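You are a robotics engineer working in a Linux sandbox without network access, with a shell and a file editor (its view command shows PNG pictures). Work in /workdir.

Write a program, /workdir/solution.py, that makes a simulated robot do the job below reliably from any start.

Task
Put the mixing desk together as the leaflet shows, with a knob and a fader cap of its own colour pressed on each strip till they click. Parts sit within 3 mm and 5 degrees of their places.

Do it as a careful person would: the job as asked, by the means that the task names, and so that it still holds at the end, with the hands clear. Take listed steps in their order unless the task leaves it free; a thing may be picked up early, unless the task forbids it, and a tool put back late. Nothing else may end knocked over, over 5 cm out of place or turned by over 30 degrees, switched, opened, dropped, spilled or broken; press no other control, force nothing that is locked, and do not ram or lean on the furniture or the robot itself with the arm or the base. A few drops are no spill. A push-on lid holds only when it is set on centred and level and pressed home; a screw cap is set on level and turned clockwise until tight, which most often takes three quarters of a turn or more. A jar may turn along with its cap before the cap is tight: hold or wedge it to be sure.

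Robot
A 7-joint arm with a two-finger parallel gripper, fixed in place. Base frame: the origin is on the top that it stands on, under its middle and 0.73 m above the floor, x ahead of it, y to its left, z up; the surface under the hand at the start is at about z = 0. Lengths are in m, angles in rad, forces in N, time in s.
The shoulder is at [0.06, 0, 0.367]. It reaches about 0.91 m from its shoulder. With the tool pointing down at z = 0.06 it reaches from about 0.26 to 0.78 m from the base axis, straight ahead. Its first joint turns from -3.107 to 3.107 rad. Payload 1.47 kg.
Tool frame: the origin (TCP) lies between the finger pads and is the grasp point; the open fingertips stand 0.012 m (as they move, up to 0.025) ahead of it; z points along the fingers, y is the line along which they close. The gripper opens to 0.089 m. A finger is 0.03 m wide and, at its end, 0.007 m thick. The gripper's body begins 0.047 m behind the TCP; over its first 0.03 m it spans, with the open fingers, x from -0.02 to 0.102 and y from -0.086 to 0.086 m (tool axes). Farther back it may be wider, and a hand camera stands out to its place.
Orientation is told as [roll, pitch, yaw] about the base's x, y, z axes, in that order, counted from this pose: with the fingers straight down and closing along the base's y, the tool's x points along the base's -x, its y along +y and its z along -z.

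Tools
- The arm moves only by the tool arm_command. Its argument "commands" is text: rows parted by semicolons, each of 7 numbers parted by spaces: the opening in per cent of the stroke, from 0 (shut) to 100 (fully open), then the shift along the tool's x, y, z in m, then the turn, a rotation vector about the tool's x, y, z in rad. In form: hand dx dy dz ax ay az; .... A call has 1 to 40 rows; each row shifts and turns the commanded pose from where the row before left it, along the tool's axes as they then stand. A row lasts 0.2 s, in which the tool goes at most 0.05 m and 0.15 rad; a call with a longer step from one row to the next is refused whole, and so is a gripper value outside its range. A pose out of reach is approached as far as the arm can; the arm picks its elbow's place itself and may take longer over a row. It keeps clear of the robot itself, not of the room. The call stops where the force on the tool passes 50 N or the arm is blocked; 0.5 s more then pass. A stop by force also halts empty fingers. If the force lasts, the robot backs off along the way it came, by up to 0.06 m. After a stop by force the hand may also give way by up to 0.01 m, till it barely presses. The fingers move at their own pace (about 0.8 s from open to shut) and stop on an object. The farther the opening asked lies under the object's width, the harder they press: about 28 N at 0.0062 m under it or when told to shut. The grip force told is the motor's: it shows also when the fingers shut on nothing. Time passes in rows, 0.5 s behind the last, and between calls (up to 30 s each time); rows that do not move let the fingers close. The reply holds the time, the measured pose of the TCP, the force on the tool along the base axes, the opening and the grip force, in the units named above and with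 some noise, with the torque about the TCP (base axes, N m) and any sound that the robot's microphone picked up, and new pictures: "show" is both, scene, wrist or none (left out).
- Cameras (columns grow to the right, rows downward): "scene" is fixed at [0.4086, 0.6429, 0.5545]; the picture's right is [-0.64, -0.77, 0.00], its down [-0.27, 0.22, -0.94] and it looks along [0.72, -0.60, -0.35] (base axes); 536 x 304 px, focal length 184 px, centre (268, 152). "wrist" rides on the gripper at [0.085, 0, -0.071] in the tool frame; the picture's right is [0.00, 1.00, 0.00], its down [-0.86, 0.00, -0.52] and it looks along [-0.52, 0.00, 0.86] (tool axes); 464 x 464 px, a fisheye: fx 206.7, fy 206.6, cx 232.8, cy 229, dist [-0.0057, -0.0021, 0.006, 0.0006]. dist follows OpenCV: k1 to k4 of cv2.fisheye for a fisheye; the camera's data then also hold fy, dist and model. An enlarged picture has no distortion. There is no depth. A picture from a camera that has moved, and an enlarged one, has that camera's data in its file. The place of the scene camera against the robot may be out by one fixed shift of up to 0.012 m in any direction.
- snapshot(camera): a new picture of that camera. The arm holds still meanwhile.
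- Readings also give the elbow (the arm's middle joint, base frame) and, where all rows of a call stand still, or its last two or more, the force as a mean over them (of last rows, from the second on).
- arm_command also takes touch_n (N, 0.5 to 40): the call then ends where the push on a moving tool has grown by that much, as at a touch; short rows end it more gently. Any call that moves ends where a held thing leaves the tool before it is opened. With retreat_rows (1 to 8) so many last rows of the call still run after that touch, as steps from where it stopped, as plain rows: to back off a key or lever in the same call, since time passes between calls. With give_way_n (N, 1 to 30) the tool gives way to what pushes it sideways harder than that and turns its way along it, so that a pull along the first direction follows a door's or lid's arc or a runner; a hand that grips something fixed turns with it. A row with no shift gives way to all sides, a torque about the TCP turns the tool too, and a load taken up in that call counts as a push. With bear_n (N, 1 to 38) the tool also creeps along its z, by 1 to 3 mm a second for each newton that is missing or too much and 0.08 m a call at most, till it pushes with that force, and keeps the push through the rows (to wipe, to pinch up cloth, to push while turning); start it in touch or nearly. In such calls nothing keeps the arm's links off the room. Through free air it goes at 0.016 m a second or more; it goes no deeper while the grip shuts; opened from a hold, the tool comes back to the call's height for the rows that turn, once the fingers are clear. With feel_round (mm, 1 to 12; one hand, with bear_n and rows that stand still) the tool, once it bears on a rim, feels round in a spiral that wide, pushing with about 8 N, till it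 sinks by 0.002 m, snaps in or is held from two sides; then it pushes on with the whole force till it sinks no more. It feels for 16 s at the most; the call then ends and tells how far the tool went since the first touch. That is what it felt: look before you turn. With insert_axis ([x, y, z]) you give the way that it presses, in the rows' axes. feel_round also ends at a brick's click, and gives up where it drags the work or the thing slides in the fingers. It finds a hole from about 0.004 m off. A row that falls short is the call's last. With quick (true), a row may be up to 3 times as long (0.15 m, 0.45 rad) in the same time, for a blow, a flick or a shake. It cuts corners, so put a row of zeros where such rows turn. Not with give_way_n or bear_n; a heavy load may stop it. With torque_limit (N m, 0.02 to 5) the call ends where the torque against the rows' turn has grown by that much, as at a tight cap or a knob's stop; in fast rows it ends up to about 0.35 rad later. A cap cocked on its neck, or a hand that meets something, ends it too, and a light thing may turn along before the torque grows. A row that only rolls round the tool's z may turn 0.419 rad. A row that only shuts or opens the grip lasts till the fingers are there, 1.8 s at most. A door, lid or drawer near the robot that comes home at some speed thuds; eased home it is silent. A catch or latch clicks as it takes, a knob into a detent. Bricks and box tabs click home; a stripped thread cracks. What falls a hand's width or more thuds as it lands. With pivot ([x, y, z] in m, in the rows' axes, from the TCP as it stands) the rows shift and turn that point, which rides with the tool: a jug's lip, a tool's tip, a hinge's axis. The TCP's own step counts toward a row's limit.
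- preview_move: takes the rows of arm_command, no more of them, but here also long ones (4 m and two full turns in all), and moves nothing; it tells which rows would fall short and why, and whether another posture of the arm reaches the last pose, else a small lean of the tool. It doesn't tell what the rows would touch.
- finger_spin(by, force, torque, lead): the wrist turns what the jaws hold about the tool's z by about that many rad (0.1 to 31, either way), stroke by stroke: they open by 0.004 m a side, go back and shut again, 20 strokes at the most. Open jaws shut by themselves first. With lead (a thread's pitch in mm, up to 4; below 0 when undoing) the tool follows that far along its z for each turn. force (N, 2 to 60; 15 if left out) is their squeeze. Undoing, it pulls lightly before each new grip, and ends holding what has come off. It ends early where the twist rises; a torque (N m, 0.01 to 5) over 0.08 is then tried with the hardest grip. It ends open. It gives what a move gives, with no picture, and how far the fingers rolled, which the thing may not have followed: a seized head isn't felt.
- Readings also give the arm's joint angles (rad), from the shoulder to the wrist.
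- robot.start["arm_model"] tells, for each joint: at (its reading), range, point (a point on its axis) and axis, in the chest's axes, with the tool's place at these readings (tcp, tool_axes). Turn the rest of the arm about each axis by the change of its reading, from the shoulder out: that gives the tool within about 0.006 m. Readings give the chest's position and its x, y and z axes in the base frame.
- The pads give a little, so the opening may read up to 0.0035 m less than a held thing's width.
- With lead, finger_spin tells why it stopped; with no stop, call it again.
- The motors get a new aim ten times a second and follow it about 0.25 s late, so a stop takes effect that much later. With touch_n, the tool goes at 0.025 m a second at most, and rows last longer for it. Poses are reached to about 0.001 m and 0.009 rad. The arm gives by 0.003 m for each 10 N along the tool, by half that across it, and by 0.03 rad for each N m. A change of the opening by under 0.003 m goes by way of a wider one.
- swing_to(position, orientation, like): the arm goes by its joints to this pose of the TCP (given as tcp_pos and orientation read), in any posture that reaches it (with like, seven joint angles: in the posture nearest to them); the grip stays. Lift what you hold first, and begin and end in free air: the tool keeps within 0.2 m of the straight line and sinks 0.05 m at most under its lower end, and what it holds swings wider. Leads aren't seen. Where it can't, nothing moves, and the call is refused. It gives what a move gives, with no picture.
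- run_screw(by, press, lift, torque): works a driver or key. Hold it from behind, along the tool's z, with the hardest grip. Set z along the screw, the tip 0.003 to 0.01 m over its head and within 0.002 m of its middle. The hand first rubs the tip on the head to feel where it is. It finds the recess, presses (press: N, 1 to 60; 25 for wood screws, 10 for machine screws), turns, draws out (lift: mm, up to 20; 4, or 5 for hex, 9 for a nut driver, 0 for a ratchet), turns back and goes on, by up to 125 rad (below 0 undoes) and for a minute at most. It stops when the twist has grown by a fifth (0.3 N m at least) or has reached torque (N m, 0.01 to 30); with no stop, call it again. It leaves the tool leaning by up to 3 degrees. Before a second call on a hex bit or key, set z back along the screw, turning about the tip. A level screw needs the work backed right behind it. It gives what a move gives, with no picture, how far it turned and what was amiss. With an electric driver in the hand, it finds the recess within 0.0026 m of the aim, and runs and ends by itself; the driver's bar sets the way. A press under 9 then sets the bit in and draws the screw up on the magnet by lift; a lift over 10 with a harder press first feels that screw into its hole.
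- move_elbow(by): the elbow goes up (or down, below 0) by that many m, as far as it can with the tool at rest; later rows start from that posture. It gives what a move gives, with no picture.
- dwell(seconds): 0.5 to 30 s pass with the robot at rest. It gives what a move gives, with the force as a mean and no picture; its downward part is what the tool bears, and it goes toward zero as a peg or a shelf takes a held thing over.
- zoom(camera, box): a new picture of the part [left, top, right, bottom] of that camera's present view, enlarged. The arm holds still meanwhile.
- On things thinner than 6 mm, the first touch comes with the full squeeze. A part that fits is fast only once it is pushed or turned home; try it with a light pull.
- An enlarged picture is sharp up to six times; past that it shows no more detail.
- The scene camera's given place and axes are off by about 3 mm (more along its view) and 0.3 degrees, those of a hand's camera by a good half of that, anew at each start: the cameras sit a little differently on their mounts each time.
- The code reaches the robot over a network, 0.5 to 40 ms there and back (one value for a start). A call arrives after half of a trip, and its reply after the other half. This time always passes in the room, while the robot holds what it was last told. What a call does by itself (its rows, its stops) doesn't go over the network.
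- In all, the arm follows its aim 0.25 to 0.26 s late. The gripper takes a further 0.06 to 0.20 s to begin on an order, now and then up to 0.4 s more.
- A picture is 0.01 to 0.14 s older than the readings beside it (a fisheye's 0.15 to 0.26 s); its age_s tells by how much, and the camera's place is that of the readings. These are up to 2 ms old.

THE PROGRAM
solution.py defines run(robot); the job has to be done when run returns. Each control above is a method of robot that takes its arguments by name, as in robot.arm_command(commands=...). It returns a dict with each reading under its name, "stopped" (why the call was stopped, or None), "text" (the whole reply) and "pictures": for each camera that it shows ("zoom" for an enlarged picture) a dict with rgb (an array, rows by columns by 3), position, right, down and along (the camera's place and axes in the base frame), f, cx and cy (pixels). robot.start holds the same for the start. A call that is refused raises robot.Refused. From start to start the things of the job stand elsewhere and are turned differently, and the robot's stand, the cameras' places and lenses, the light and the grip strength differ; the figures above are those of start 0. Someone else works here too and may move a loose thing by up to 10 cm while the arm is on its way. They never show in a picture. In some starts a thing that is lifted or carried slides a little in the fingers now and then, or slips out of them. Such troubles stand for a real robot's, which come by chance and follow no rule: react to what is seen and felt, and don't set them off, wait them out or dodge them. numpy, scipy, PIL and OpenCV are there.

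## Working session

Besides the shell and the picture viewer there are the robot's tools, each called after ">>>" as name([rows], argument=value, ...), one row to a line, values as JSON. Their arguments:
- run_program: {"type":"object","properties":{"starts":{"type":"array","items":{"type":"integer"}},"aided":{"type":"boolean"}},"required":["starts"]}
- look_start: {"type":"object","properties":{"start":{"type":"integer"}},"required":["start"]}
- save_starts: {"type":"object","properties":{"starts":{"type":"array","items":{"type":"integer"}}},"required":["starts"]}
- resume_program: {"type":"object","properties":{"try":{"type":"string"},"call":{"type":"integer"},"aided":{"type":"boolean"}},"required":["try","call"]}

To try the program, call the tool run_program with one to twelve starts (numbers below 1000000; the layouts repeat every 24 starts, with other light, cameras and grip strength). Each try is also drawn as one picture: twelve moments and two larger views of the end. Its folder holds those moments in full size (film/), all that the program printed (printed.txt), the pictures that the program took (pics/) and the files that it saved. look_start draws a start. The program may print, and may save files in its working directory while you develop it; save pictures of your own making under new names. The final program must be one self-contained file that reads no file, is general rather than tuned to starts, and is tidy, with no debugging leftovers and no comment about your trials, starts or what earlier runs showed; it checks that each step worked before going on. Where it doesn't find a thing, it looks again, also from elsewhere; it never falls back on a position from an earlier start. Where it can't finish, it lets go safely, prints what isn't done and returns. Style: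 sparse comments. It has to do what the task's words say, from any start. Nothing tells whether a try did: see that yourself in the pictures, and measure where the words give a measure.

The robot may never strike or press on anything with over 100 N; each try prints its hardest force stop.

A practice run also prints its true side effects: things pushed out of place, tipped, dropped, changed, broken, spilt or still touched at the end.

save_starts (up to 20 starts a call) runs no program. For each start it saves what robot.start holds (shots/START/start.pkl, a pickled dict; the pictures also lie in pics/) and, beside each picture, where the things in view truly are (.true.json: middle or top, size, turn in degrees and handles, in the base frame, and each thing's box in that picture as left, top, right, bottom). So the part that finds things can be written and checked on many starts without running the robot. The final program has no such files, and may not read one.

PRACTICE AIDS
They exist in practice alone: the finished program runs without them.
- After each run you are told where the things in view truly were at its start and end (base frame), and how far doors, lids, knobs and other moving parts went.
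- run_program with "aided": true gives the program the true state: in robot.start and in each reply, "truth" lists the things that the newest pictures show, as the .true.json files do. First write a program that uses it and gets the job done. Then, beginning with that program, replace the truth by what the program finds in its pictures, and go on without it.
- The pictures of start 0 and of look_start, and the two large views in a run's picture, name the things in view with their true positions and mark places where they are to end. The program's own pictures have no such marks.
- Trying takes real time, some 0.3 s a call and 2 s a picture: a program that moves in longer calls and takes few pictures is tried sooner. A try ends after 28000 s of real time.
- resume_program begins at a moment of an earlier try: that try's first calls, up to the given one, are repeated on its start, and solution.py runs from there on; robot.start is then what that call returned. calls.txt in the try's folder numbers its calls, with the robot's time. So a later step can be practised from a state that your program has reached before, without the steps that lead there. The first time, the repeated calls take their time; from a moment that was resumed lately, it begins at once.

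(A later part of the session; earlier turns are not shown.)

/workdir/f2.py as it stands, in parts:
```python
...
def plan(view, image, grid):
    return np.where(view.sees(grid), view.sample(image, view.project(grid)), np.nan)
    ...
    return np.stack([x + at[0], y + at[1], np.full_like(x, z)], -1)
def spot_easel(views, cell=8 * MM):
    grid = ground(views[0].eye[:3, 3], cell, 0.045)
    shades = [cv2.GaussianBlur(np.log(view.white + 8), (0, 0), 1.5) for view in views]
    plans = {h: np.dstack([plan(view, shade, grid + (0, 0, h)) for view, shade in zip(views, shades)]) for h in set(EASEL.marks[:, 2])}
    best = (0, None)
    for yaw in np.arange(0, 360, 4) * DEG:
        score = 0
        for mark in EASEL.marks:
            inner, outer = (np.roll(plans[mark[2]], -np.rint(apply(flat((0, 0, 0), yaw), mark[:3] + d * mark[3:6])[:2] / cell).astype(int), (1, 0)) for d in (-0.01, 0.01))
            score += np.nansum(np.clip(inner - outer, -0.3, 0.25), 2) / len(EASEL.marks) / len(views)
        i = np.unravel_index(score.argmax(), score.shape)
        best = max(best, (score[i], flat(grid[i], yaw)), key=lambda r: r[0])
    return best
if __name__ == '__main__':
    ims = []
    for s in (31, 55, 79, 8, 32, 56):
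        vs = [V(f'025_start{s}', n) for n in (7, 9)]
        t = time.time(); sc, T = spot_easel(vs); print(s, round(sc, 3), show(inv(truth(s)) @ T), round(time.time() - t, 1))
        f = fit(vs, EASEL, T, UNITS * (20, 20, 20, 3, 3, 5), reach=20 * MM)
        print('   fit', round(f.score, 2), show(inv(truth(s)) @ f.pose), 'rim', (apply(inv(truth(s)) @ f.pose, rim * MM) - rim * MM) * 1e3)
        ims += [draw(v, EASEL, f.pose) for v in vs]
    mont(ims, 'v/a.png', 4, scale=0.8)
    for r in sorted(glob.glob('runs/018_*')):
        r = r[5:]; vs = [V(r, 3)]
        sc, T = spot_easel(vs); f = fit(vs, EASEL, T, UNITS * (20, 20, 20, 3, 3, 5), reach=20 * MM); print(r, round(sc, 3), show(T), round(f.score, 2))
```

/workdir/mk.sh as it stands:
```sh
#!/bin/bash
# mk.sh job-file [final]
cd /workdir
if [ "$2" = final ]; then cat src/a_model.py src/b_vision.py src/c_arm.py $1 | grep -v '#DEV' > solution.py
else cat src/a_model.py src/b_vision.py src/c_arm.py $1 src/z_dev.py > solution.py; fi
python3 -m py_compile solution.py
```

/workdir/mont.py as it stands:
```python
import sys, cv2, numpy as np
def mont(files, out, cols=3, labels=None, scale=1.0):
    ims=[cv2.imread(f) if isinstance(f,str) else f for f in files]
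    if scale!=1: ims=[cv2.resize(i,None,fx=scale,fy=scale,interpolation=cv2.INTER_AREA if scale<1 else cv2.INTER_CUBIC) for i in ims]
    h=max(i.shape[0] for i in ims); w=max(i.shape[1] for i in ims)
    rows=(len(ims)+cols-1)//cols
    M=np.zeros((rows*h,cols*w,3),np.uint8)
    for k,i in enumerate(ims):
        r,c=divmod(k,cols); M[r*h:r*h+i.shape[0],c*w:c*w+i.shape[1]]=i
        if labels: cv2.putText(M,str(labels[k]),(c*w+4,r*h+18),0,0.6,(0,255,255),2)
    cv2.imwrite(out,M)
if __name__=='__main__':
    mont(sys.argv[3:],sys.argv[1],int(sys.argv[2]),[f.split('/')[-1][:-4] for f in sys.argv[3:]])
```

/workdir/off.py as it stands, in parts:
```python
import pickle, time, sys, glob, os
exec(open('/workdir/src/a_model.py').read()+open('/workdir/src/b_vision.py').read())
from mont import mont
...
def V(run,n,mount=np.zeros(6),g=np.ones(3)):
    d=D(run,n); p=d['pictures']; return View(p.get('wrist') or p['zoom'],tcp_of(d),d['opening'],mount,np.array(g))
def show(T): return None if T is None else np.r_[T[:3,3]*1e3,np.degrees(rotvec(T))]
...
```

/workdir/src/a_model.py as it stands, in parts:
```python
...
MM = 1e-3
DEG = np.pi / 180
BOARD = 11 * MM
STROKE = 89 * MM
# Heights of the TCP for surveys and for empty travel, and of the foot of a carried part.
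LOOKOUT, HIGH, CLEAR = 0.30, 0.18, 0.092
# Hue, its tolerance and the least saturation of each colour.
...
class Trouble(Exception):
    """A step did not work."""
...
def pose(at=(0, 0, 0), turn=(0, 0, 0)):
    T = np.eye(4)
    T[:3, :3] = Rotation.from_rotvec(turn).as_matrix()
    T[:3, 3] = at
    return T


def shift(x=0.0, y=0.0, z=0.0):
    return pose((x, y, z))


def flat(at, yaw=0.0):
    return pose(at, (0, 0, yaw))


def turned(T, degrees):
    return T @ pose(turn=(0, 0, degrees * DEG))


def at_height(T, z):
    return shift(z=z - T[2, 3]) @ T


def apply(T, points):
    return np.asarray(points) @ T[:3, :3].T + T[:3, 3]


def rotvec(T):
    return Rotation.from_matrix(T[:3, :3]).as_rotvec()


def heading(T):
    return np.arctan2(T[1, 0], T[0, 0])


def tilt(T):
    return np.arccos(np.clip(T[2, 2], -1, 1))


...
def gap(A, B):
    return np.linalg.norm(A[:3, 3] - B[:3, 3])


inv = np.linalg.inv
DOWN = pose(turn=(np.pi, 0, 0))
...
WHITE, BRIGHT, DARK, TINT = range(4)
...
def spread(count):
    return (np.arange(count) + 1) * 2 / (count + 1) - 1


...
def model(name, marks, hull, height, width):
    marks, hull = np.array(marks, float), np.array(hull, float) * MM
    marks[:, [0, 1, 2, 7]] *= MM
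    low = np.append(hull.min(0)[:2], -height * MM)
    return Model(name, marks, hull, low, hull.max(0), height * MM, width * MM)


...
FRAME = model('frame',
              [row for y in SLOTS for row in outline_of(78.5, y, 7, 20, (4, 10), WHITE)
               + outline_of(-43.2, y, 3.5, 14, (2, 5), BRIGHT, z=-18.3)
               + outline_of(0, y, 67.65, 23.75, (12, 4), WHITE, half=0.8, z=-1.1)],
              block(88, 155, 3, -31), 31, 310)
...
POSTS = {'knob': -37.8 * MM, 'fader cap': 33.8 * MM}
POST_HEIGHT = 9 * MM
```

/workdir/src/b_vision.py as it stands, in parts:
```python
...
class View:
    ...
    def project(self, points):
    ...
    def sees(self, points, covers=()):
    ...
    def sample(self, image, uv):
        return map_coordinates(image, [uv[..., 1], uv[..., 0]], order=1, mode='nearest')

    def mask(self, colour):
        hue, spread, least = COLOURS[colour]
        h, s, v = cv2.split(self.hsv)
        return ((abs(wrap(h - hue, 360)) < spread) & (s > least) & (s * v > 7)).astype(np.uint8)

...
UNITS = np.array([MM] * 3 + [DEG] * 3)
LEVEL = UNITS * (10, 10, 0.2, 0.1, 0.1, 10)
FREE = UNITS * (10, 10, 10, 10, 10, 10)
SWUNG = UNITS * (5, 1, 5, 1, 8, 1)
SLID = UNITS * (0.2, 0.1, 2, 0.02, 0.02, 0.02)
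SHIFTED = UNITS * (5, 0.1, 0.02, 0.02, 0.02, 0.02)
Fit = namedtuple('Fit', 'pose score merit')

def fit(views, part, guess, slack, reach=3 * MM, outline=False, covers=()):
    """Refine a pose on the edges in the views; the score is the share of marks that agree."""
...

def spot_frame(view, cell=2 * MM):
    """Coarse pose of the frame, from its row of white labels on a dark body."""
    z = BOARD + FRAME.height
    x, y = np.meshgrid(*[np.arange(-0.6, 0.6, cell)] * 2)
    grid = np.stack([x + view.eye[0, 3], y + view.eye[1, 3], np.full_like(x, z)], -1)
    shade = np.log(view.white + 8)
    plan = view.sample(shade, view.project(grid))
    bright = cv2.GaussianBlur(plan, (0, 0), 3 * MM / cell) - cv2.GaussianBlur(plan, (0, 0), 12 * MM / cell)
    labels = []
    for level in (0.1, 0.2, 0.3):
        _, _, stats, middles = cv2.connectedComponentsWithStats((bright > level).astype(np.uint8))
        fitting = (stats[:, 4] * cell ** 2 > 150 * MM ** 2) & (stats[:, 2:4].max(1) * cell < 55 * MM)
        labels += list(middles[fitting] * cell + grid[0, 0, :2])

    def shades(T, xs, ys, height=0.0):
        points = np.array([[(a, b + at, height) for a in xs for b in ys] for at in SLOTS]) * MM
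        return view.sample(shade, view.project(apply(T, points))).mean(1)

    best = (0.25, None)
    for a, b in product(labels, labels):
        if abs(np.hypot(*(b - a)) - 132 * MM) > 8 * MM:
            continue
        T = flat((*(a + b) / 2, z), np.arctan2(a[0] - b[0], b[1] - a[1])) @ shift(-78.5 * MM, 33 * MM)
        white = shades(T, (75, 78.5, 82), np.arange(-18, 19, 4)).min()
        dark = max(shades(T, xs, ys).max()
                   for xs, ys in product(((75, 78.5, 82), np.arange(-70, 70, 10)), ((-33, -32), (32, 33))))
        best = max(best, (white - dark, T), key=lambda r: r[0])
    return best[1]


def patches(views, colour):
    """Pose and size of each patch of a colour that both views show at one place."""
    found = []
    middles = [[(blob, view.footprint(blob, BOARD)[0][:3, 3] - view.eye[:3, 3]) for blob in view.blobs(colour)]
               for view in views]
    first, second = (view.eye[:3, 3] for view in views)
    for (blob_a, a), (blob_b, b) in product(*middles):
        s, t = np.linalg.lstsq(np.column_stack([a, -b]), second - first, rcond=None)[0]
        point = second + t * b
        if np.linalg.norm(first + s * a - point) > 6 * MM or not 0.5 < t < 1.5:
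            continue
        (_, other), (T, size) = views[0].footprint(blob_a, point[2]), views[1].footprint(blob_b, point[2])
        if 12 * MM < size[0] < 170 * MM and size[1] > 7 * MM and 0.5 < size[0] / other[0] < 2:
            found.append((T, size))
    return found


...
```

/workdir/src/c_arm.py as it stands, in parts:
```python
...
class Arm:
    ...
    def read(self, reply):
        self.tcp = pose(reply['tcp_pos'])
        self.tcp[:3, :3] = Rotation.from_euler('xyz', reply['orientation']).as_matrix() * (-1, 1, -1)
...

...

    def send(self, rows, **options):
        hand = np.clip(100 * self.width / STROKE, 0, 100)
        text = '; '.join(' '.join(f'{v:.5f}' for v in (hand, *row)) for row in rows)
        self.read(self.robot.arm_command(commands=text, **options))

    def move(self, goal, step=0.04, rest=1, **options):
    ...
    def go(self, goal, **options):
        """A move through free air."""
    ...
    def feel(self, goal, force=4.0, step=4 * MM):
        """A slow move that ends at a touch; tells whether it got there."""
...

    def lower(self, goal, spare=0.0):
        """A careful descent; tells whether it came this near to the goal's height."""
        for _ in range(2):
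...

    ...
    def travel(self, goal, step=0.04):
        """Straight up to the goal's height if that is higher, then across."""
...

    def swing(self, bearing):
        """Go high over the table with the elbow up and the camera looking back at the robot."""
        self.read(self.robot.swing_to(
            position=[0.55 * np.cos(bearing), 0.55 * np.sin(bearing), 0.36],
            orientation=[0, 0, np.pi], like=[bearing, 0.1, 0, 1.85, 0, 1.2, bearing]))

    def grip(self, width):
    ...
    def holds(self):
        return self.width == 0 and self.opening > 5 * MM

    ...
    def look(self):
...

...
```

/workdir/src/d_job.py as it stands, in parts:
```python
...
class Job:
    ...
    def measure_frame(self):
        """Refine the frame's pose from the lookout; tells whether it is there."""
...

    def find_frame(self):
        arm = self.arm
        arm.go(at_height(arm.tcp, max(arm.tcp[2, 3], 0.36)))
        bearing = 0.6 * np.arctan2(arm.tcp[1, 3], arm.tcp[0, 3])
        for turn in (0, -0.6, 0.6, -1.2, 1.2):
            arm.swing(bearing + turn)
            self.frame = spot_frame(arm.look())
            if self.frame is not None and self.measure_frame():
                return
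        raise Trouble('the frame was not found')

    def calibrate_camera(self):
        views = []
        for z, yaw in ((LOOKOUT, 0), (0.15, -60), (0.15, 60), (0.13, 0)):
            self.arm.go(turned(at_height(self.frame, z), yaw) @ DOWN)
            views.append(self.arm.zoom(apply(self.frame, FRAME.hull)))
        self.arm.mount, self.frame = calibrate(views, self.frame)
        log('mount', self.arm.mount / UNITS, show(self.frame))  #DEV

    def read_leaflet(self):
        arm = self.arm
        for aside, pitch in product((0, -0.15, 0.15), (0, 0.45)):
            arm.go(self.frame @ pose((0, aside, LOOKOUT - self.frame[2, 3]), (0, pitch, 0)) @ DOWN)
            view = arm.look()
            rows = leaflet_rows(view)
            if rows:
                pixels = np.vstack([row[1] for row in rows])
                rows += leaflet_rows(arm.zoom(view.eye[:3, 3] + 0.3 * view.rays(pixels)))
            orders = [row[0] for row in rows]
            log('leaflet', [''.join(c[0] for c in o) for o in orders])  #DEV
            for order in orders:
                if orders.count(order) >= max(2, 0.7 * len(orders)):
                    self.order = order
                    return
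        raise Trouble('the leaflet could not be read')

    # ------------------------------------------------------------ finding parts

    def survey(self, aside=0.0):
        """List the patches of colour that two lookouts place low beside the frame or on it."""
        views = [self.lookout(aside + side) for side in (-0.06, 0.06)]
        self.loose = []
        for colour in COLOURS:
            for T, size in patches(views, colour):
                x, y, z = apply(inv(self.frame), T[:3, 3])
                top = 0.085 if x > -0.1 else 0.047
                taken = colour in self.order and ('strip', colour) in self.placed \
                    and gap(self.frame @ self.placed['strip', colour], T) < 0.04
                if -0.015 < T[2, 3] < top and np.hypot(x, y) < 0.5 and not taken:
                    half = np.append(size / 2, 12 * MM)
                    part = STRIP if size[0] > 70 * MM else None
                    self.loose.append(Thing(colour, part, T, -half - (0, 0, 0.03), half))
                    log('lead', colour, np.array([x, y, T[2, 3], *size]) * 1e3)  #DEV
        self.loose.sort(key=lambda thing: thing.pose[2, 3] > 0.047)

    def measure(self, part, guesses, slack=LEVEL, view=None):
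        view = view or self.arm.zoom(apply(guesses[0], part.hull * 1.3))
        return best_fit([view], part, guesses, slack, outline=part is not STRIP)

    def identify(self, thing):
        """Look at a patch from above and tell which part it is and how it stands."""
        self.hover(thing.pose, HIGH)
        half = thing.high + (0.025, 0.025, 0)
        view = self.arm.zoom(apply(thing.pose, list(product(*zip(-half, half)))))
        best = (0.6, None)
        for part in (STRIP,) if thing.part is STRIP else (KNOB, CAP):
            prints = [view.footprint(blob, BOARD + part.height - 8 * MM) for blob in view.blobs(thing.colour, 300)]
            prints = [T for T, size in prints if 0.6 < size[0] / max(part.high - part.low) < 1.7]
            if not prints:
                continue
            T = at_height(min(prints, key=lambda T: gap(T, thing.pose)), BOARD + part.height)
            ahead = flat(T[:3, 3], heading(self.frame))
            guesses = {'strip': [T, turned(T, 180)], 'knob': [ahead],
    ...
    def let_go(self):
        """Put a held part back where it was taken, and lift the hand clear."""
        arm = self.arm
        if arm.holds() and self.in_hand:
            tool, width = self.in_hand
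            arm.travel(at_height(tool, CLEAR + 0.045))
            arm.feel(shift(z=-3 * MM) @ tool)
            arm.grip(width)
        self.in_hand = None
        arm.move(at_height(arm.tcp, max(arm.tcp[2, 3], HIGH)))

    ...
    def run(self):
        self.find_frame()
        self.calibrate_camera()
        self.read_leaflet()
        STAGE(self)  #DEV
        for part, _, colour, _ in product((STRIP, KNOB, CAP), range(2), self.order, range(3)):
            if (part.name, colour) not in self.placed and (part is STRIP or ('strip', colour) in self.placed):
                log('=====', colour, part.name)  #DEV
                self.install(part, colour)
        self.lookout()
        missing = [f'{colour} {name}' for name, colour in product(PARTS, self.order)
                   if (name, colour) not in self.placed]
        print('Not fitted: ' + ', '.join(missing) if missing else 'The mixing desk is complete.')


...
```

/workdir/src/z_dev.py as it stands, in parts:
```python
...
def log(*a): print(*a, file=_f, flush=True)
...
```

View /workdir/v/a.png

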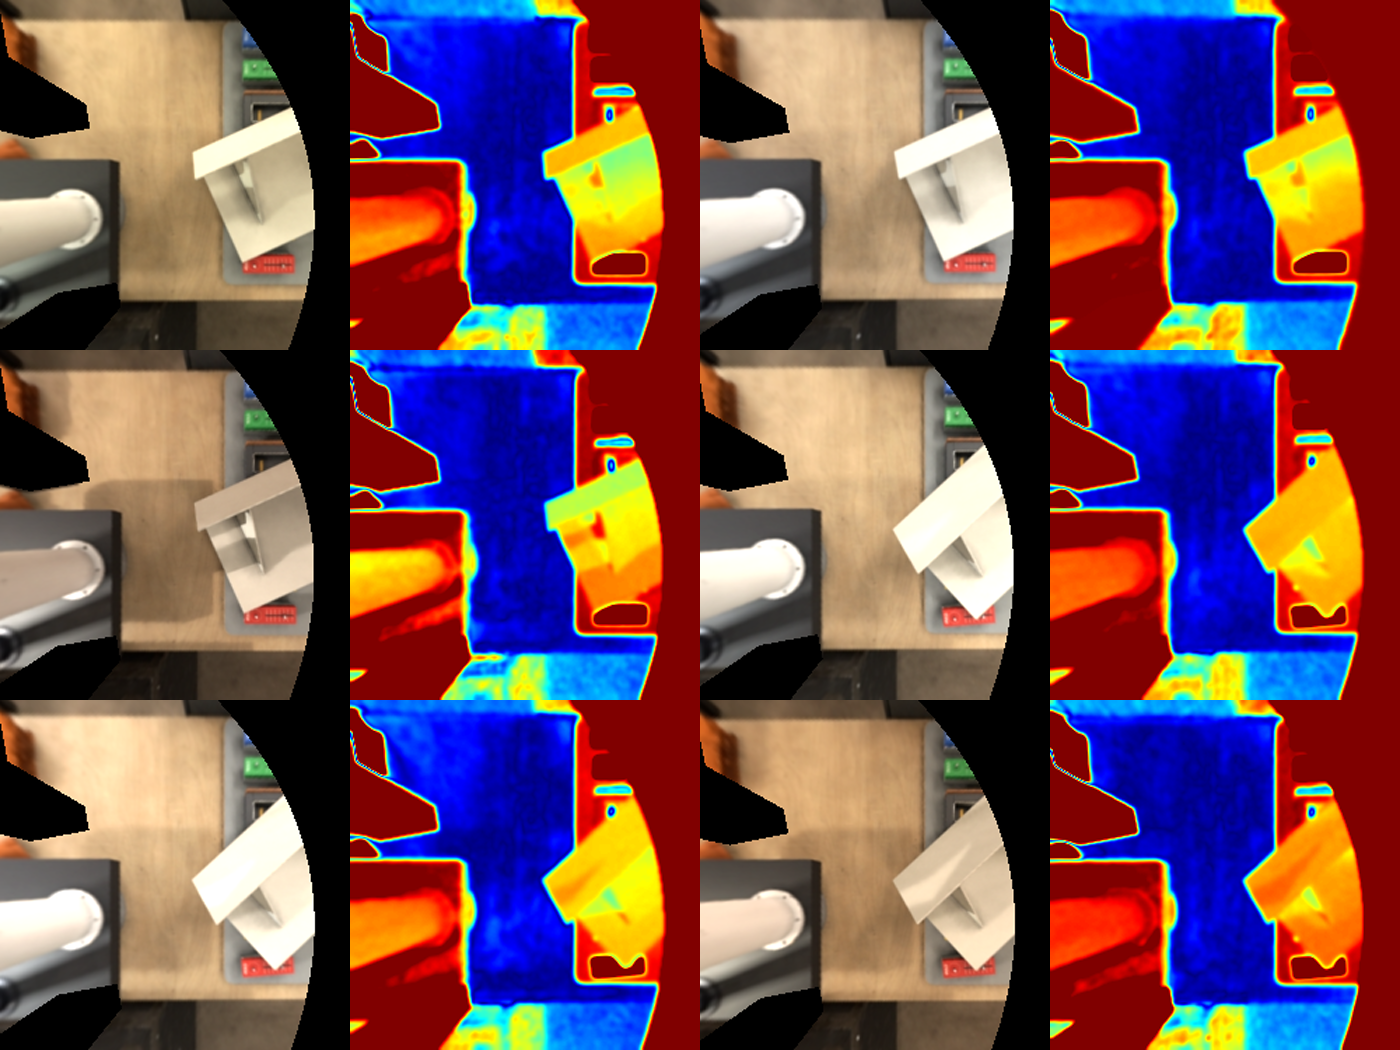

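```bash
cd /workdir; cp -r src src_bak_024; python3 - <<'E'
import re
def sub(path, old, new, count=1):
    s = open(path).read(); assert s.count(old) >= 1, (path, old); open(path, 'w').write(s.replace(old, new, count))

a = 'src/a_model.py'
sub(a, "LOOKOUT, HIGH, CLEAR = 0.30, 0.18, 0.092", "ALOFT, LOOKOUT, HIGH, CLEAR = 0.36, 0.30, 0.18, 0.092")
sub(a, "# Heights of the TCP for surveys and for empty travel, and of the foot of a carried part.",
       "# Heights of the TCP for searches, surveys and empty travel, and of the foot of a carried part.")
sub(a, "def tilt(T):\n", "def bearing(T):\n    return np.arctan2(T[1, 3], T[0, 3])\n\n\ndef tilt(T):\n")
sub(a, "POST_HEIGHT = 9 * MM\n", '''POST_HEIGHT = 9 * MM

# The leaflet's easel, lying on its face: x runs from the fold along the face, the foot points up.
FOLD = 60 * DEG
RIM = 194 * np.array([np.cos(FOLD), 0, np.sin(FOLD)])
EASEL = model('easel',
              [(305, 211 * t, 0, 1, 0, 0, WHITE, 0) for t in spread(16)]
              + [(x, 211 * side, z, 0, side, 0, WHITE, 0) for side in (-1, 1) for x, _, z in
                 [(200 + 100 * t, 0, 0) for t in spread(8)] + [RIM * (0.6 + 0.4 * t) for t in spread(5)]],
              [(0, -211, 0), (305, 211, RIM[2])], 0, 422)
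''')

b = 'src/b_vision.py'
sub(b, "    def mask(self, colour):\n", '''    def plan(self, image, points, covers=()):
        """The image's values at these points, NaN where they are hidden."""
        return np.where(self.sees(points, covers), self.sample(image, self.project(points)), np.nan)

    def mask(self, colour):
''')
sub(b, "FREE = UNITS * (10, 10, 10, 10, 10, 10)\n", "LYING = UNITS * (20, 20, 20, 3, 3, 5)\n")
sub(b, "SHIFTED = UNITS * (5, 0.1, 0.02, 0.02, 0.02, 0.02)\n", "")
sub(b, "def spot_frame(view, cell=2 * MM):", '''def level_grid(middle, z, cell, half=0.6):
    x, y = np.meshgrid(*[cell * np.arange(-(half // cell), half // cell + 1)] * 2)
    return np.stack([x + middle[0], y + middle[1], np.full_like(x, z)], -1)


def spot_frame(view, cell=2 * MM):''')
sub(b, '''    x, y = np.meshgrid(*[np.arange(-0.6, 0.6, cell)] * 2)
    grid = np.stack([x + view.eye[0, 3], y + view.eye[1, 3], np.full_like(x, z)], -1)
''', "    grid = level_grid(view.eye[:3, 3], z, cell)\n")
sub(b, "def patches(views, colour):", '''def spot_easel(views, cell=8 * MM):
    """The pose at which a fallen easel's pale outline best matches the views."""
    grid = level_grid(views[0].eye[:3, 3], BOARD + FRAME.height, cell)
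    plans = {z: np.dstack([view.plan(np.log(view.white + 8), grid + (0, 0, z)) for view in views])
             for z in set(EASEL.marks[:, 2])}
    options = []
    for yaw in np.arange(0, 360, 4) * DEG:
        score = 0
        for mark in EASEL.marks:
            flanks = apply(flat((0, 0, 0), yaw), mark[:3] + np.outer((-0.01, 0.01), mark[3:6]))
            inner, outer = (np.roll(plans[mark[2]], cells, (1, 0))
                            for cells in np.rint(-flanks[:, :2] / cell).astype(int))
            score += np.nansum(np.clip(inner - outer, -0.3, 0.25), 2)
        options.append((score.max(), flat(grid.reshape(-1, 3)[score.argmax()], yaw)))
    return max(options, key=lambda option: option[0])[1]


def is_blank(view, easel):
    """Whether the easel's upper side has neither colour nor print."""
    points = apply(easel, [(x, y, 0) for x, y in product(np.linspace(0.15, 0.29, 20), np.linspace(-0.19, 0.19, 50))])
    white = view.plan(view.white, points)
    white = white[~np.isnan(white)]
    return len(white) > 500 and np.mean(white < 0.4 * np.median(white)) < 0.02


def bare_spots(views, easel, cell=5 * MM):
    """Places for the standing easel's fold, with bare table for it and for the hand behind it."""
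    middle = 0.5 * easel[:3, 3]
    grid = level_grid(middle, 0.0, cell)
    tints = -np.diff([[view.plan(np.log(channel + 8), grid, [(EASEL, easel)]) for channel in cv2.split(view.rgb)]
                      for view in views], axis=1).transpose(0, 2, 3, 1)
    table = np.nanmedian(tints[:, np.linalg.norm(grid - middle, axis=-1) < 0.15], (0, 1))
    unlike = np.fmin.reduce(np.linalg.norm(tints - table, axis=-1))
    doubt = np.where(np.isnan(unlike), 1.0, 100.0 * (unlike > 0.08)) * cell ** 2
    options = []
    for yaw in np.array([0, -15, 15, -30, 30]) * DEG:
        x, y, _ = np.moveaxis(apply(flat((0, 0, 0), -yaw), level_grid((0, 0), 0.0, cell, 0.35)), -1, 0)
        needed = (x < 0.02) & ((x > -0.21) & (abs(y) < 0.23) | (x > -0.3) & (abs(y) < 0.13))
        costs = cv2.filter2D(doubt, -1, needed.astype(float))
        options += [(cost + 0.05 * abs(yaw) + 0.02 * gap(pose(at), easel), flat(at, yaw))
                    for cost, at in zip(costs[::3, ::3].flat, grid[::3, ::3].reshape(-1, 3)) if cost < 0.04]
    return [T for _, T in sorted(options, key=lambda option: option[0])]


def patches(views, colour):''')
E
cat > f5.py <<'E'
from off import *
def truth(s):
    c, yaw = ((0.567, -0.099, 0.069), 156) if s % 24 == 7 else ((0.57, -0.11, 0.07), 137)
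    a = np.radians(yaw); L = -np.array([np.cos(a), np.sin(a), 0]); f = np.cross((0, 0, 1), L)
    return flat(np.array(c) - 0.162 * f - (0, 0, 0.026), np.arctan2(f[1], f[0]))
for s in (31, 55, 79, 8, 32, 56):
    vs = [V(f'025_start{s}', n) for n in (7, 9)]
    print(s, 'first', show(inv(truth(s)) @ spot_easel([V(f'025_start{s}', 3)])))
    t = time.time(); T = spot_easel(vs)
    f = fit(vs, EASEL, T, LYING, reach=20 * MM)
    print('   fit', round(f.score, 2), show(inv(truth(s)) @ f.pose), 'rim', apply(f.pose, RIM * MM) * 1e3, [is_blank(v, f.pose) for v in vs], round(time.time() - t, 1))
    t = time.time(); spots = bare_spots([V(f'025_start{s}', 5)], f.pose); print('   ', len(spots), [show(T)[[0, 1, 5]] for T in spots[:5]], round(time.time() - t, 1))
for r in sorted(glob.glob('runs/018_*') + glob.glob('runs/017_*')):
    r = r[5:]; vs = [V(r, 3)]
    T = spot_easel(vs); f = fit(vs, EASEL, T, LYING, reach=20 * MM); print(r, show(f.pose), round(f.score, 2), is_blank(vs[0], f.pose))
E
python3 f5.py
```

```text
31 first [ 5.55 11.13 -1.    0.    0.   -2.  ]
   fit 0.85 [ 3.04  0.47  2.8   0.75 -1.53 -0.28] rim [ 541.97 -160.63  216.33] [np.True_, np.True_] 6.4
    29 [array([ 300.96, -282.01,    0.  ]), array([ 300.96, -297.01,    0.  ]), array([ 300.96, -312.01,    0.  ]), array([ 315.96, -312.01,    0.  ]), array([ 315.96, -297.01,    0.  ])] 0.7
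55 first [ 1.57  3.34 -1.    0.    0.   -2.  ]
   fit 0.95 [ 1.78  0.75 -3.05 -0.57 -3.42 -0.66] rim [ 535.86 -165.48  213.44] [np.True_, np.True_] 4.4
    48 [array([ 300.57, -282.53,    0.  ]), array([ 300.57, -327.53,    0.  ]), array([ 300.57, -297.53,    0.  ]), array([ 300.57, -312.53,    0.  ]), array([ 315.57, -327.53,    0.  ])] 0.4
79 first [ 9.64 10.54 -1.    0.    0.   -2.  ]
   fit 0.92 [ 5.05  0.2   2.12 -0.13 -2.13 -0.39] rim [ 540.09 -159.57  216.63] [np.True_, np.True_] 3.5
    55 [array([ 301.49, -281.15,    0.  ]), array([ 301.49, -296.15,    0.  ]), array([ 301.49, -311.15,    0.  ]), array([ 316.49, -311.15,    0.  ]), array([ 316.49, -296.15,    0.  ])] 0.5
8 first [316.22 -12.74  -2.     0.     0.   177.  ]
   fit 0.87 [ 1.13 -4.75  5.52  1.23 -1.32  0.32] rim [ 529.51 -164.9   219.69] [np.True_, np.True_] 2.9
    56 [array([ 296.88, -320.45,    0.  ]), array([ 311.88, -320.45,    0.  ]), array([ 311.88, -305.45,    0.  ]), array([ 326.88, -320.45,    0.  ]), array([ 311.88, -290.45,    0.  ])] 0.3
32 first [141.92  93.53  -2.     0.     0.    41.  ]
   fit 0.78 [ 1.81 -2.75 14.41  0.97  1.24  0.41] rim [ 532.95 -156.89  224.26] [np.True_, np.True_] 3.5
    66 [array([ 296.38, -334.52,    0.  ]), array([ 311.38, -334.52,    0.  ]), array([ 296.38, -319.52,    0.  ]), array([ 296.38, -304.52,    0.  ]), array([ 326.38, -334.52,    0.  ])] 0.4
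56 first [ 9.75  0.36 -2.    0.    0.    1.  ]
   fit 0.86 [ 2.37 -2.59  5.54  1.04 -1.56  0.22] rim [ 528.03 -162.78  220.1 ] [np.True_, np.True_] 4.3
    52 [array([ 296.51, -319.26,    0.  ]), array([ 296.51, -304.26,    0.  ]), array([ 311.51, -319.26,    0.  ]), array([ 296.51, -289.26,    0.  ]), array([ 311.51, -304.26,    0.  ])] 0.5
017_start13 [135.13   9.05  43.04   1.35   0.73   0.49] 0.62 False
017_start14 [135.18   8.29  38.14  -0.79   0.92   1.27] 0.57 False
017_start15 [ 714.82 -197.55   55.23   -2.52   -2.87 -179.37] 0.7 True
017_start2 [134.25   8.13  43.1   -0.7    0.47   0.46] 0.54 False
017_start20 [ 709.8  -303.23   41.62    0.36   -1.87  178.92] 0.8 True
017_start22 [ 716.76 -197.02   56.86   -0.16   -2.51 -179.58] 0.74 True
017_start23 [706.56   0.45  39.23  -1.66  -2.38 178.64] 0.71 True
017_start24 [140.33 -15.23  37.91  -0.39   0.22  -1.22] 0.43 False
017_start25 [ 701.74 -295.46   26.96    1.68   -2.51 -178.87] 0.76 True
017_start29 [132.79  14.62  36.18  -0.97   1.27   1.3 ] 0.65 False
017_start6 [656.55 151.27  39.44   0.58  -1.79 179.63] 0.81 True
017_start9 [  91.54 -108.25   49.08   -0.02   -0.05    1.44] 0.84 False
018_start14 [136.77   9.5   38.41  -0.87   0.71   0.83] 0.51 False
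018_start23 [ 711.08 -119.92   33.49    2.5    -5.21  177.96] 0.69 True
018_start34 [ 757.12 -346.34   36.86   -0.97   -1.07  179.58] 0.81 False
018_start35 [753.61 -47.02  41.5   -0.84  -2.54 179.18] 0.81 True
018_start36 [ 749.16 -359.44   28.64    0.39    0.03 -179.83] 0.84 True
018_start37 [  47.82 -256.34   39.48    0.26    0.91   -0.51] 0.68 False
018_start38 [402.99 -14.59  31.84  -0.08  -0.78  -0.43] 0.76 False
018_start40 [ 394.43 -195.39   52.31   -0.03   -0.06   -0.21] 0.52 False
018_start42 [ 177.86 -361.01   31.51    0.78   -0.9     1.51] 0.6 False
018_start44 [ 710.5  -109.68   44.45   -0.43   -1.16  179.92] 0.67 True
```

```bash
cd /workdir; python3 - <<'E'
def sub(path, old, new, count=1):
    s = open(path).read(); assert s.count(old) >= 1, (path, old); open(path, 'w').write(s.replace(old, new, count))
b = 'src/b_vision.py'
sub(b, '''    white = view.plan(view.white, points)
    white = white[~np.isnan(white)]
    return len(white) > 500 and np.mean(white < 0.4 * np.median(white)) < 0.02
''', '''    white = view.plan(view.white, points)
    white = np.sort(white[~np.isnan(white)])
    return len(white) > 500 and white[20] > 0.35 * white[-20]
''')
sub(b, "100.0 * (unlike > 0.08)", "400.0 * (unlike > 0.08)")
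sub(b, "cost + 0.05 * abs(yaw) + 0.02 * gap(pose(at), easel)", "cost + 0.1 * abs(yaw) + 0.2 * gap(pose(at), easel)")

c = 'src/c_arm.py'
sub(c, '''    def send(self, rows, **options):
        hand = np.clip(100 * self.width / STROKE, 0, 100)
        text = '; '.join(' '.join(f'{v:.5f}' for v in (hand, *row)) for row in rows)
        self.read(self.robot.arm_command(commands=text, **options))
''', '''    def commands(self, rows):
        hand = np.clip(100 * self.width / STROKE, 0, 100)
        return '; '.join(' '.join(f'{v:.5f}' for v in (hand, *row)) for row in rows)

    def send(self, rows, **options):
        self.read(self.robot.arm_command(commands=self.commands(rows), **options))

    def can_follow(self, path):
        steps = [inv(A) @ B for A, B in zip([self.tcp] + path, path)]
        reply = self.robot.preview_move(commands=self.commands([(*T[:3, 3], *rotvec(T)) for T in steps]))
        return 'every row is in reach' in reply['text']
''')
sub(c, '''    def swing(self, bearing):
        """Go high over the table with the elbow up and the camera looking back at the robot."""
        self.read(self.robot.swing_to(
            position=[0.55 * np.cos(bearing), 0.55 * np.sin(bearing), 0.36],
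            orientation=[0, 0, np.pi], like=[bearing, 0.1, 0, 1.85, 0, 1.2, bearing]))
''', '''    def swing(self, angle):
        """Go high over the table at this bearing, elbow up, and look back towards the robot."""
        if self.tcp[2, 3] < ALOFT - 0.01:
            self.go(at_height(self.tcp, ALOFT))
        self.read(self.robot.swing_to(
            position=[0.55 * np.cos(angle), 0.55 * np.sin(angle), ALOFT],
            orientation=[0, 0, np.pi], like=[angle, 0.1, 0, 1.85, 0, 1.2, angle]))
        return self.look()
''')
sub(c, "self.opening > 5 * MM", "self.opening > 1.5 * MM")

d = 'src/d_job.py'
s = open(d).read()
i, j = s.index("    def find_frame(self):"), s.index("    def calibrate_camera(self):")
s = s[:i] + '''    def find_frame(self, view):
        self.frame = spot_frame(view)
        return self.frame is not None and self.measure_frame()

''' + s[j:]
s = s.replace('''                    self.order = order
                    return
        raise Trouble('the leaflet could not be read')
''', '''                    self.order = order
                    return True
        return False

    def get_ready(self):
        """Find the frame and read the leaflet; a leaflet that has fallen over is stood up first."""
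        arm = self.arm
        angles = list(0.6 * bearing(arm.tcp) + np.array([0, -0.6, 0.6, -1.2, 1.2]))
        for _ in range(8):
            try:
                view = arm.swing(angles.pop(0))
                if self.find_frame(view) and self.read_leaflet():
                    return
                easel = self.find_easel(view)
                if easel is not None:
                    angles.insert(0, bearing(easel))
                    self.stand_up(easel)
            except (Trouble, self.robot.Refused) as trouble:
                print(f'Trouble: {trouble}')
                self.let_go()
            if not angles:
                break
        raise Trouble('the frame and a readable leaflet were not found')

    # ------------------------------------------------------------ a fallen leaflet

    def find_easel(self, view):
        """The pose of the leaflet's easel, if it lies on its face."""
        angle = bearing(spot_easel([view]) @ shift(0.15))
        views = [self.arm.swing(angle + turn) for turn in (0.22, -0.22)]
        found = fit(views, EASEL, spot_easel(views), LYING, reach=20 * MM)
        log('easel', show(found.pose), found.score, [is_blank(view, found.pose) for view in views])  #DEV
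        if found.score > 0.55 and any(is_blank(view, found.pose) for view in views):
            return found.pose

    def way_up(self, easel):
        """A bare place for the easel, and the tool's poses from gripping its foot to setting it there."""
        arm, views = self.arm, []
        for side in (-0.08, 0.08):
            arm.go(flat((0, 0, ALOFT), bearing(easel)) @ shift(0.32, side) @ DOWN)
            views.append(arm.look())
        arm.swing(bearing(easel))
        rim = pose(RIM * MM, (0, -90 * DEG - FOLD, 0)) @ shift(z=14 * MM)
        grips = sorted((turned(rim, 90), turned(rim, -90)), key=lambda grip: -(easel @ grip)[0, 0])
        for spot, grip in product(bare_spots(views, easel)[:15], grips):
            poses = [easel, shift(z=0.11) @ easel, flat(apply(easel, (0.12, 0, 0.11)), heading(spot)) @ shift(-0.12)]
            poses += [spot @ pose((0, 0, z), (0, slope * DEG + FOLD - np.pi, 0))
                      for slope, z in ((75, 0.12), (38, 0.03), (38, -0.015))]
            path = [easel @ grip @ shift(z=-0.09)] + [T @ grip for T in poses]
            log('spot', show(spot))  #DEV
            if arm.can_follow(path + [pose(spot[:3, 0] * -0.085) @ at_height(path[-1], 0.045)]):
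                return spot, path
        raise Trouble('there is no place to stand the leaflet')

    def stand_up(self, easel):
        """Lift the easel off the kit by its foot, set its fold down and let the foot sink to the table."""
        arm = self.arm
        spot, (above, tool, *carried, landed) = self.way_up(easel)
        arm.width = 0.06
        arm.go(above)
        if not arm.lower(tool, spare=8 * MM):
            raise Trouble('the hand met something on its way to the leaflet')
        arm.grip(0)
        self.in_hand = (arm.tcp, 0.06)
        for goal in carried:
            if not arm.holds():
                raise Trouble('the leaflet is not in the fingers')
            arm.go(goal, step=0.02)
        arm.feel(landed, 3)
        arm.grip(0.03)
        self.in_hand = None
        back = spot[:3, 0] * -0.043
        arm.go(pose(back) @ at_height(arm.tcp, 0.045), step=6 * MM)
        arm.go(pose(back) @ arm.tcp, step=4 * MM)
        arm.go(at_height(arm.tcp, ALOFT + 0.06))
        arm.width = STROKE
''')
s = s.replace('''        self.find_frame()
        self.calibrate_camera()
        self.read_leaflet()
''', '''        self.get_ready()
        self.calibrate_camera()
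''')
s = s.replace("arm.travel(at_height(tool, CLEAR + 0.045))", "arm.travel(shift(z=0.1) @ tool)")
open(d, 'w').write(s)
E
python3 f5.py 2>&1 | cut -c1-200 | awk 'NR<=18 || /True/'; grep -n "def calibrate_camera" -A8 src/d_job.py
```

```text
31 first [ 5.55 11.13 -1.    0.    0.   -2.  ]
   fit 0.85 [ 3.04  0.47  2.8   0.75 -1.53 -0.28] rim [ 541.97 -160.63  216.33] [np.True_, np.True_] 3.1
    3 [array([ 300.96, -282.01,    0.  ]), array([ 300.96, -297.01,    0.  ]), array([ 300.96, -312.01,    0.  ])] 0.4
55 first [ 1.57  3.34 -1.    0.    0.   -2.  ]
   fit 0.95 [ 1.78  0.75 -3.05 -0.57 -3.42 -0.66] rim [ 535.86 -165.48  213.44] [np.True_, np.True_] 2.9
    43 [array([ 300.57, -282.53,    0.  ]), array([ 300.57, -297.53,    0.  ]), array([ 315.57, -282.53,    0.  ]), array([ 315.57, -297.53,    0.  ]), array([ 300.57, -312.53,    0.  ])] 0.4
79 first [ 9.64 10.54 -1.    0.    0.   -2.  ]
   fit 0.92 [ 5.05  0.2   2.12 -0.13 -2.13 -0.39] rim [ 540.09 -159.57  216.63] [np.True_, np.True_] 2.9
    38 [array([ 301.49, -281.15,    0.  ]), array([ 301.49, -296.15,    0.  ]), array([ 316.49, -281.15,    0.  ]), array([ 316.49, -296.15,    0.  ]), array([ 301.49, -311.15,    0.  ])] 0.3
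8 first [316.22 -12.74  -2.     0.     0.   177.  ]
   fit 0.87 [ 1.13 -4.75  5.52  1.23 -1.32  0.32] rim [ 529.51 -164.9   219.69] [np.True_, np.True_] 2.9
    31 [array([ 341.88, -290.45,    0.  ]), array([ 356.88, -320.45,    0.  ]), array([ 356.88, -305.45,    0.  ]), array([ 341.88, -305.45,    0.  ]), array([ 356.88, -290.45,    0.  ])] 0.4
32 first [141.92  93.53  -2.     0.     0.    41.  ]
   fit 0.78 [ 1.81 -2.75 14.41  0.97  1.24  0.41] rim [ 532.95 -156.89  224.26] [np.True_, np.True_] 3.8
    42 [array([ 356.38, -319.52,    0.  ]), array([ 371.38, -319.52,    0.  ]), array([ 341.38, -334.52,    0.  ]), array([ 356.38, -304.52,    0.  ]), array([ 341.38, -319.52,    0.  ])] 0.5
56 first [ 9.75  0.36 -2.    0.    0.    1.  ]
   fit 0.86 [ 2.37 -2.59  5.54  1.04 -1.56  0.22] rim [ 528.03 -162.78  220.1 ] [np.True_, np.True_] 3.1
    35 [array([ 341.51, -289.26,    0.  ]), array([ 356.51, -319.26,    0.  ]), array([ 341.51, -304.26,    0.  ]), array([ 341.51, -274.26,    0.  ]), array([ 341.51, -319.26,    0.  ])] 0.4
110:    def calibrate_camera(self):
111-        views = []
112-        for z, yaw in ((LOOKOUT, 0), (0.15, -60), (0.15, 60), (0.13, 0)):
113-            self.arm.go(turned(at_height(self.frame, z), yaw) @ DOWN)
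114-            views.append(self.arm.zoom(apply(self.frame, FRAME.hull)))
115-        self.arm.mount, self.frame = calibrate(views, self.frame)
116-        log('mount', self.arm.mount / UNITS, show(self.frame))  #DEV
117-
118-    def read_leaflet(self):
```

```bash
cd /workdir; python3 - <<'E'
def sub(path, old, new, count=1):
    s = open(path).read(); assert s.count(old) >= 1, (path, old); open(path, 'w').write(s.replace(old, new, count))
b = 'src/b_vision.py'
sub(b, '''    tints = -np.diff([[view.plan(np.log(channel + 8), grid, [(EASEL, easel)]) for channel in cv2.split(view.rgb)]
                      for view in views], axis=1).transpose(0, 2, 3, 1)
''', '''    covers = [(EASEL._replace(low=EASEL.low - 0.015, high=EASEL.high + 0.015), easel)]
    tints = np.array([np.diff(np.dstack([view.plan(np.log(cv2.blur(channel, (3, 3)) + 8), grid, covers)
                                         for channel in cv2.split(view.rgb)])) for view in views])
''')
sub(b, "    options = []\n    for yaw in np.array([0, -15", "    globals()['DOUBT'] = (unlike, doubt)  #DEV\n    options = []\n    for yaw in np.array([0, -15")
E
cat > f6.py <<'E'
from off import *
ims=[]
for s in (31, 55, 79, 8, 32, 56):
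    vs = [V(f'025_start{s}', n) for n in (7, 9)]
    f = fit(vs, EASEL, spot_easel(vs), LYING, reach=20 * MM)
    spots = bare_spots([V(f'025_start{s}', 5)], f.pose); print('   ', len(spots), [show(T)[[0, 1, 5]] for T in spots[:5]])
    u, d = bare_spots.__globals__['DOUBT']
    im = cv2.applyColorMap(np.clip(np.nan_to_num(u) * 255 / 0.16, 0, 255).astype(np.uint8), cv2.COLORMAP_JET); im[np.isnan(u)] = 0
    ims.append(im)
mont(ims, 'v/a.png', 3, scale=1.6)
E
python3 f6.py
```

```text
    12 [array([ 300.96, -282.01,    0.  ]), array([ 300.96, -297.01,    0.  ]), array([ 300.96, -312.01,    0.  ]), array([ 315.96, -297.01,    0.  ]), array([ 315.96, -312.01,    0.  ])]
    17 [array([ 300.57, -297.53,    0.  ]), array([ 300.57, -312.53,    0.  ]), array([ 300.57, -327.53,    0.  ]), array([ 315.57, -297.53,    0.  ]), array([ 315.57, -312.53,    0.  ])]
    14 [array([ 301.49, -281.15,    0.  ]), array([ 301.49, -296.15,    0.  ]), array([ 301.49, -311.15,    0.  ]), array([ 316.49, -296.15,    0.  ]), array([ 316.49, -311.15,    0.  ])]
    29 [array([ 311.88, -320.45,    0.  ]), array([ 296.88, -320.45,    0.  ]), array([ 326.88, -320.45,    0.  ]), array([ 311.88, -305.45,    0.  ]), array([ 341.88, -320.45,    0.  ])]
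    43 [array([ 326.38, -334.52,    0.  ]), array([ 311.38, -334.52,    0.  ]), array([ 341.38, -334.52,    0.  ]), array([ 296.38, -334.52,    0.  ]), array([ 356.38, -334.52,    0.  ])]
    31 [array([ 311.51, -319.26,    0.  ]), array([ 296.51, -319.26,    0.  ]), array([ 326.51, -319.26,    0.  ]), array([ 296.51, -304.26,    0.  ]), array([ 311.51, -304.26,    0.  ])]
```

View /workdir/v/a.png

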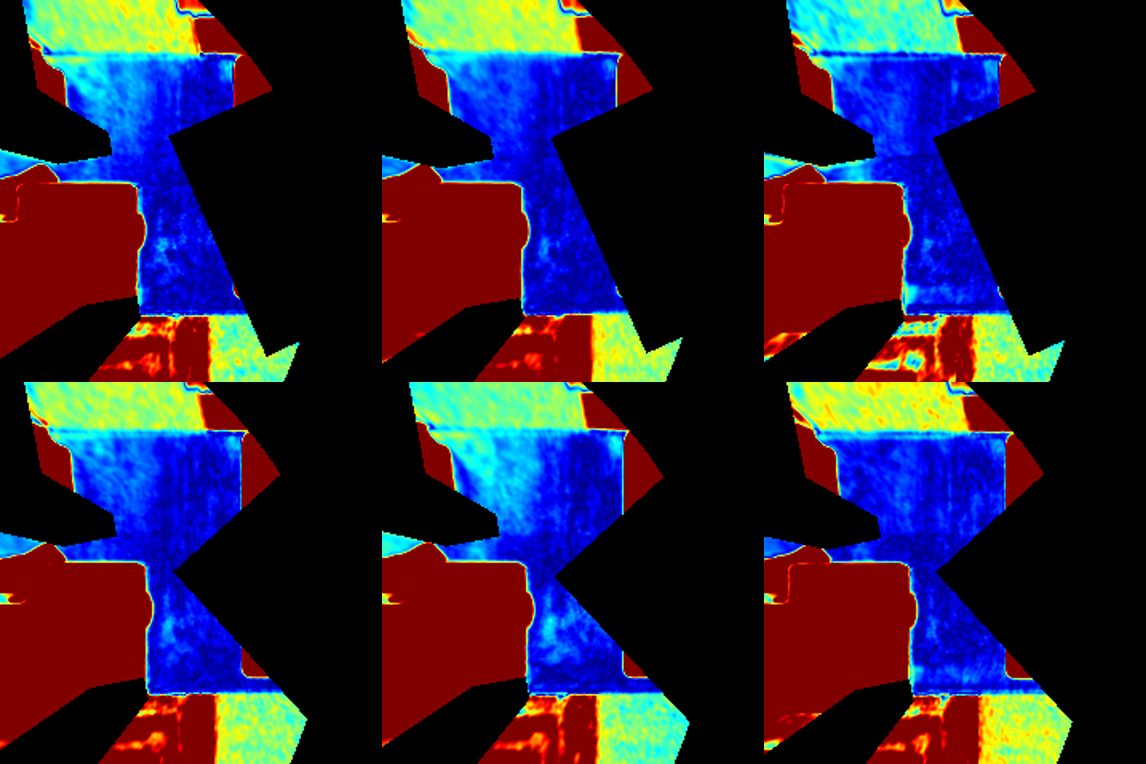

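```bash
cd /workdir; python3 - <<'E'
b = 'src/b_vision.py'
s = open(b).read()
i, j = s.index("def bare_spots("), s.index("def patches(")
s = s[:i] + '''def bare_spots(views, easel, cell=5 * MM):
    """Places for the standing easel's fold, with bare table for it and for the hand behind it."""
    middle = easel[:3, 3] * (0.5, 0.5, 0)
    grid = level_grid(middle, 0.0, cell)
    panel = EASEL._replace(low=np.array([-15, -226, -15]) * MM, high=np.array([320, 226, 15]) * MM)
    covers = [(panel, easel), (panel, easel @ pose(RIM * MM, (0, -FOLD, 0)) @ shift(-0.305))]
    shades = np.array([np.dstack([view.plan(np.log(cv2.blur(channel, (3, 3)) + 8), grid, covers)
                                  for channel in cv2.split(view.rgb)]) for view in views])
    shades -= np.nanmedian(shades[:, np.linalg.norm(grid - middle, axis=-1) < 0.15], (0, 1))
    unlike = np.fmin.reduce(np.hypot(np.linalg.norm(np.diff(shades), axis=-1), 0.09 * shades[..., 1]))
    doubt = np.nan_to_num(100 * np.clip(unlike / 0.06 - 1, 0, 1) ** 2, nan=0.5) * cell ** 2
    globals()['DOUBT'] = (unlike, doubt)  #DEV
    options = []
    for yaw in np.array([0, -15, 15, -30, 30]) * DEG:
        x, y, _ = np.moveaxis(apply(flat((0, 0, 0), -yaw), level_grid((0, 0), 0.0, cell, 0.35)), -1, 0)
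        needed = (x < 0.02) & ((x > -0.21) & (abs(y) < 0.23) | (x > -0.3) & (abs(y) < 0.13))
        costs = cv2.filter2D(doubt, -1, needed.astype(float))
        options += [(cost + 0.1 * abs(yaw) + 0.2 * gap(pose(at), easel), flat(at, yaw))
                    for cost, at in zip(costs[::3, ::3].flat, grid[::3, ::3].reshape(-1, 3)) if cost < 0.035]
    return [T for _, T in sorted(options, key=lambda option: option[0])]


''' + s[j:]
open(b, 'w').write(s)
E
python3 f6.py
```

```text
    46 [array([ 360.96, -282.01,    0.  ]), array([ 345.96, -282.01,    0.  ]), array([ 360.96, -297.01,    0.  ]), array([ 345.96, -297.01,    0.  ]), array([ 360.96, -267.01,    0.  ])]
    40 [array([ 360.57, -282.53,    0.  ]), array([ 360.57, -297.53,    0.  ]), array([ 360.57, -312.53,    0.  ]), array([ 345.57, -282.53,    0.  ]), array([ 345.57, -297.53,    0.  ])]
    53 [array([ 361.49, -281.15,    0.  ]), array([ 361.49, -296.15,    0.  ]), array([ 361.49, -311.15,    0.  ]), array([ 346.49, -281.15,    0.  ]), array([ 346.49, -296.15,    0.  ])]
    50 [array([ 371.88, -275.45,    0.  ]), array([ 371.88, -290.45,    0.  ]), array([ 356.88, -275.45,    0.  ]), array([ 356.88, -290.45,    0.  ]), array([ 371.88, -305.45,    0.  ])]
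    75 [array([ 356.38, -274.52,    0.  ]), array([ 356.38, -289.52,    0.  ]), array([ 356.38, -304.52,    0.  ]), array([ 371.38, -274.52,    0.  ]), array([ 341.38, -289.52,    0.  ])]
    44 [array([ 371.51, -274.26,    0.  ]), array([ 371.51, -289.26,    0.  ]), array([ 356.51, -274.26,    0.  ]), array([ 371.51, -304.26,    0.  ]), array([ 356.51, -289.26,    0.  ])]
```

View /workdir/v/a.png

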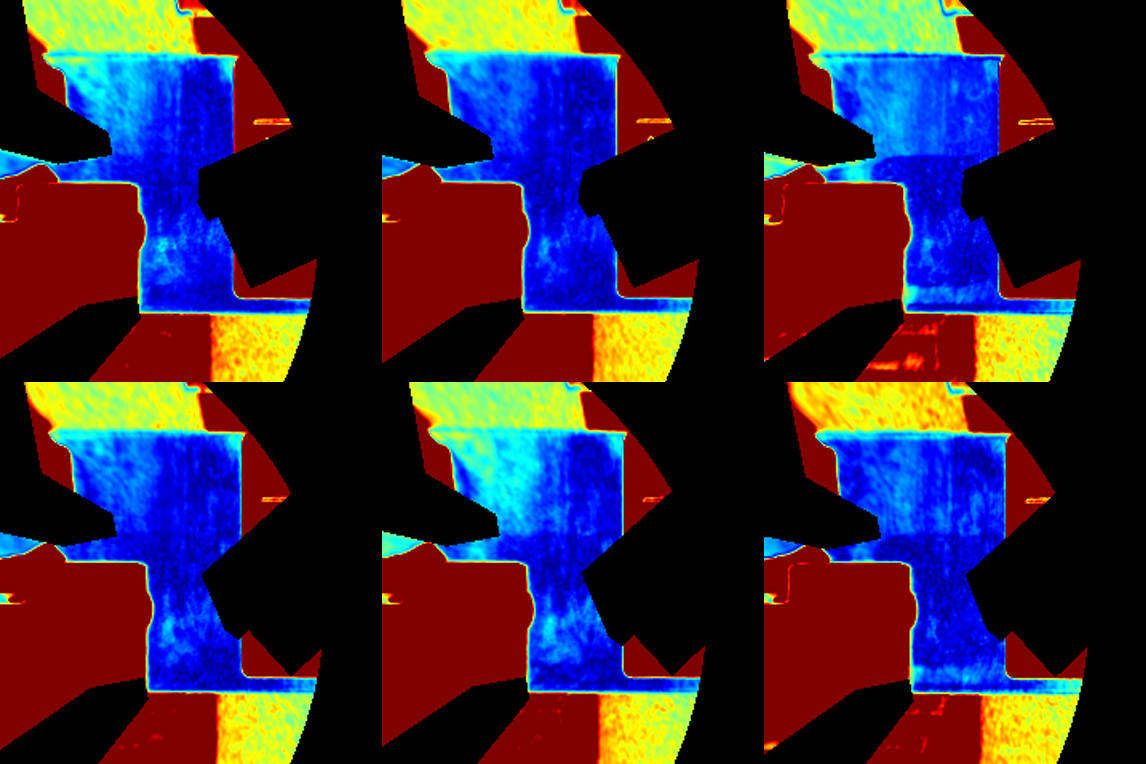

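```bash
cd /workdir; sed -i 's/needed = (x < 0.02)/needed = (x < 0.03)/' src/b_vision.py; ./mk.sh src/d_job.py
```

```text
(no output)
```

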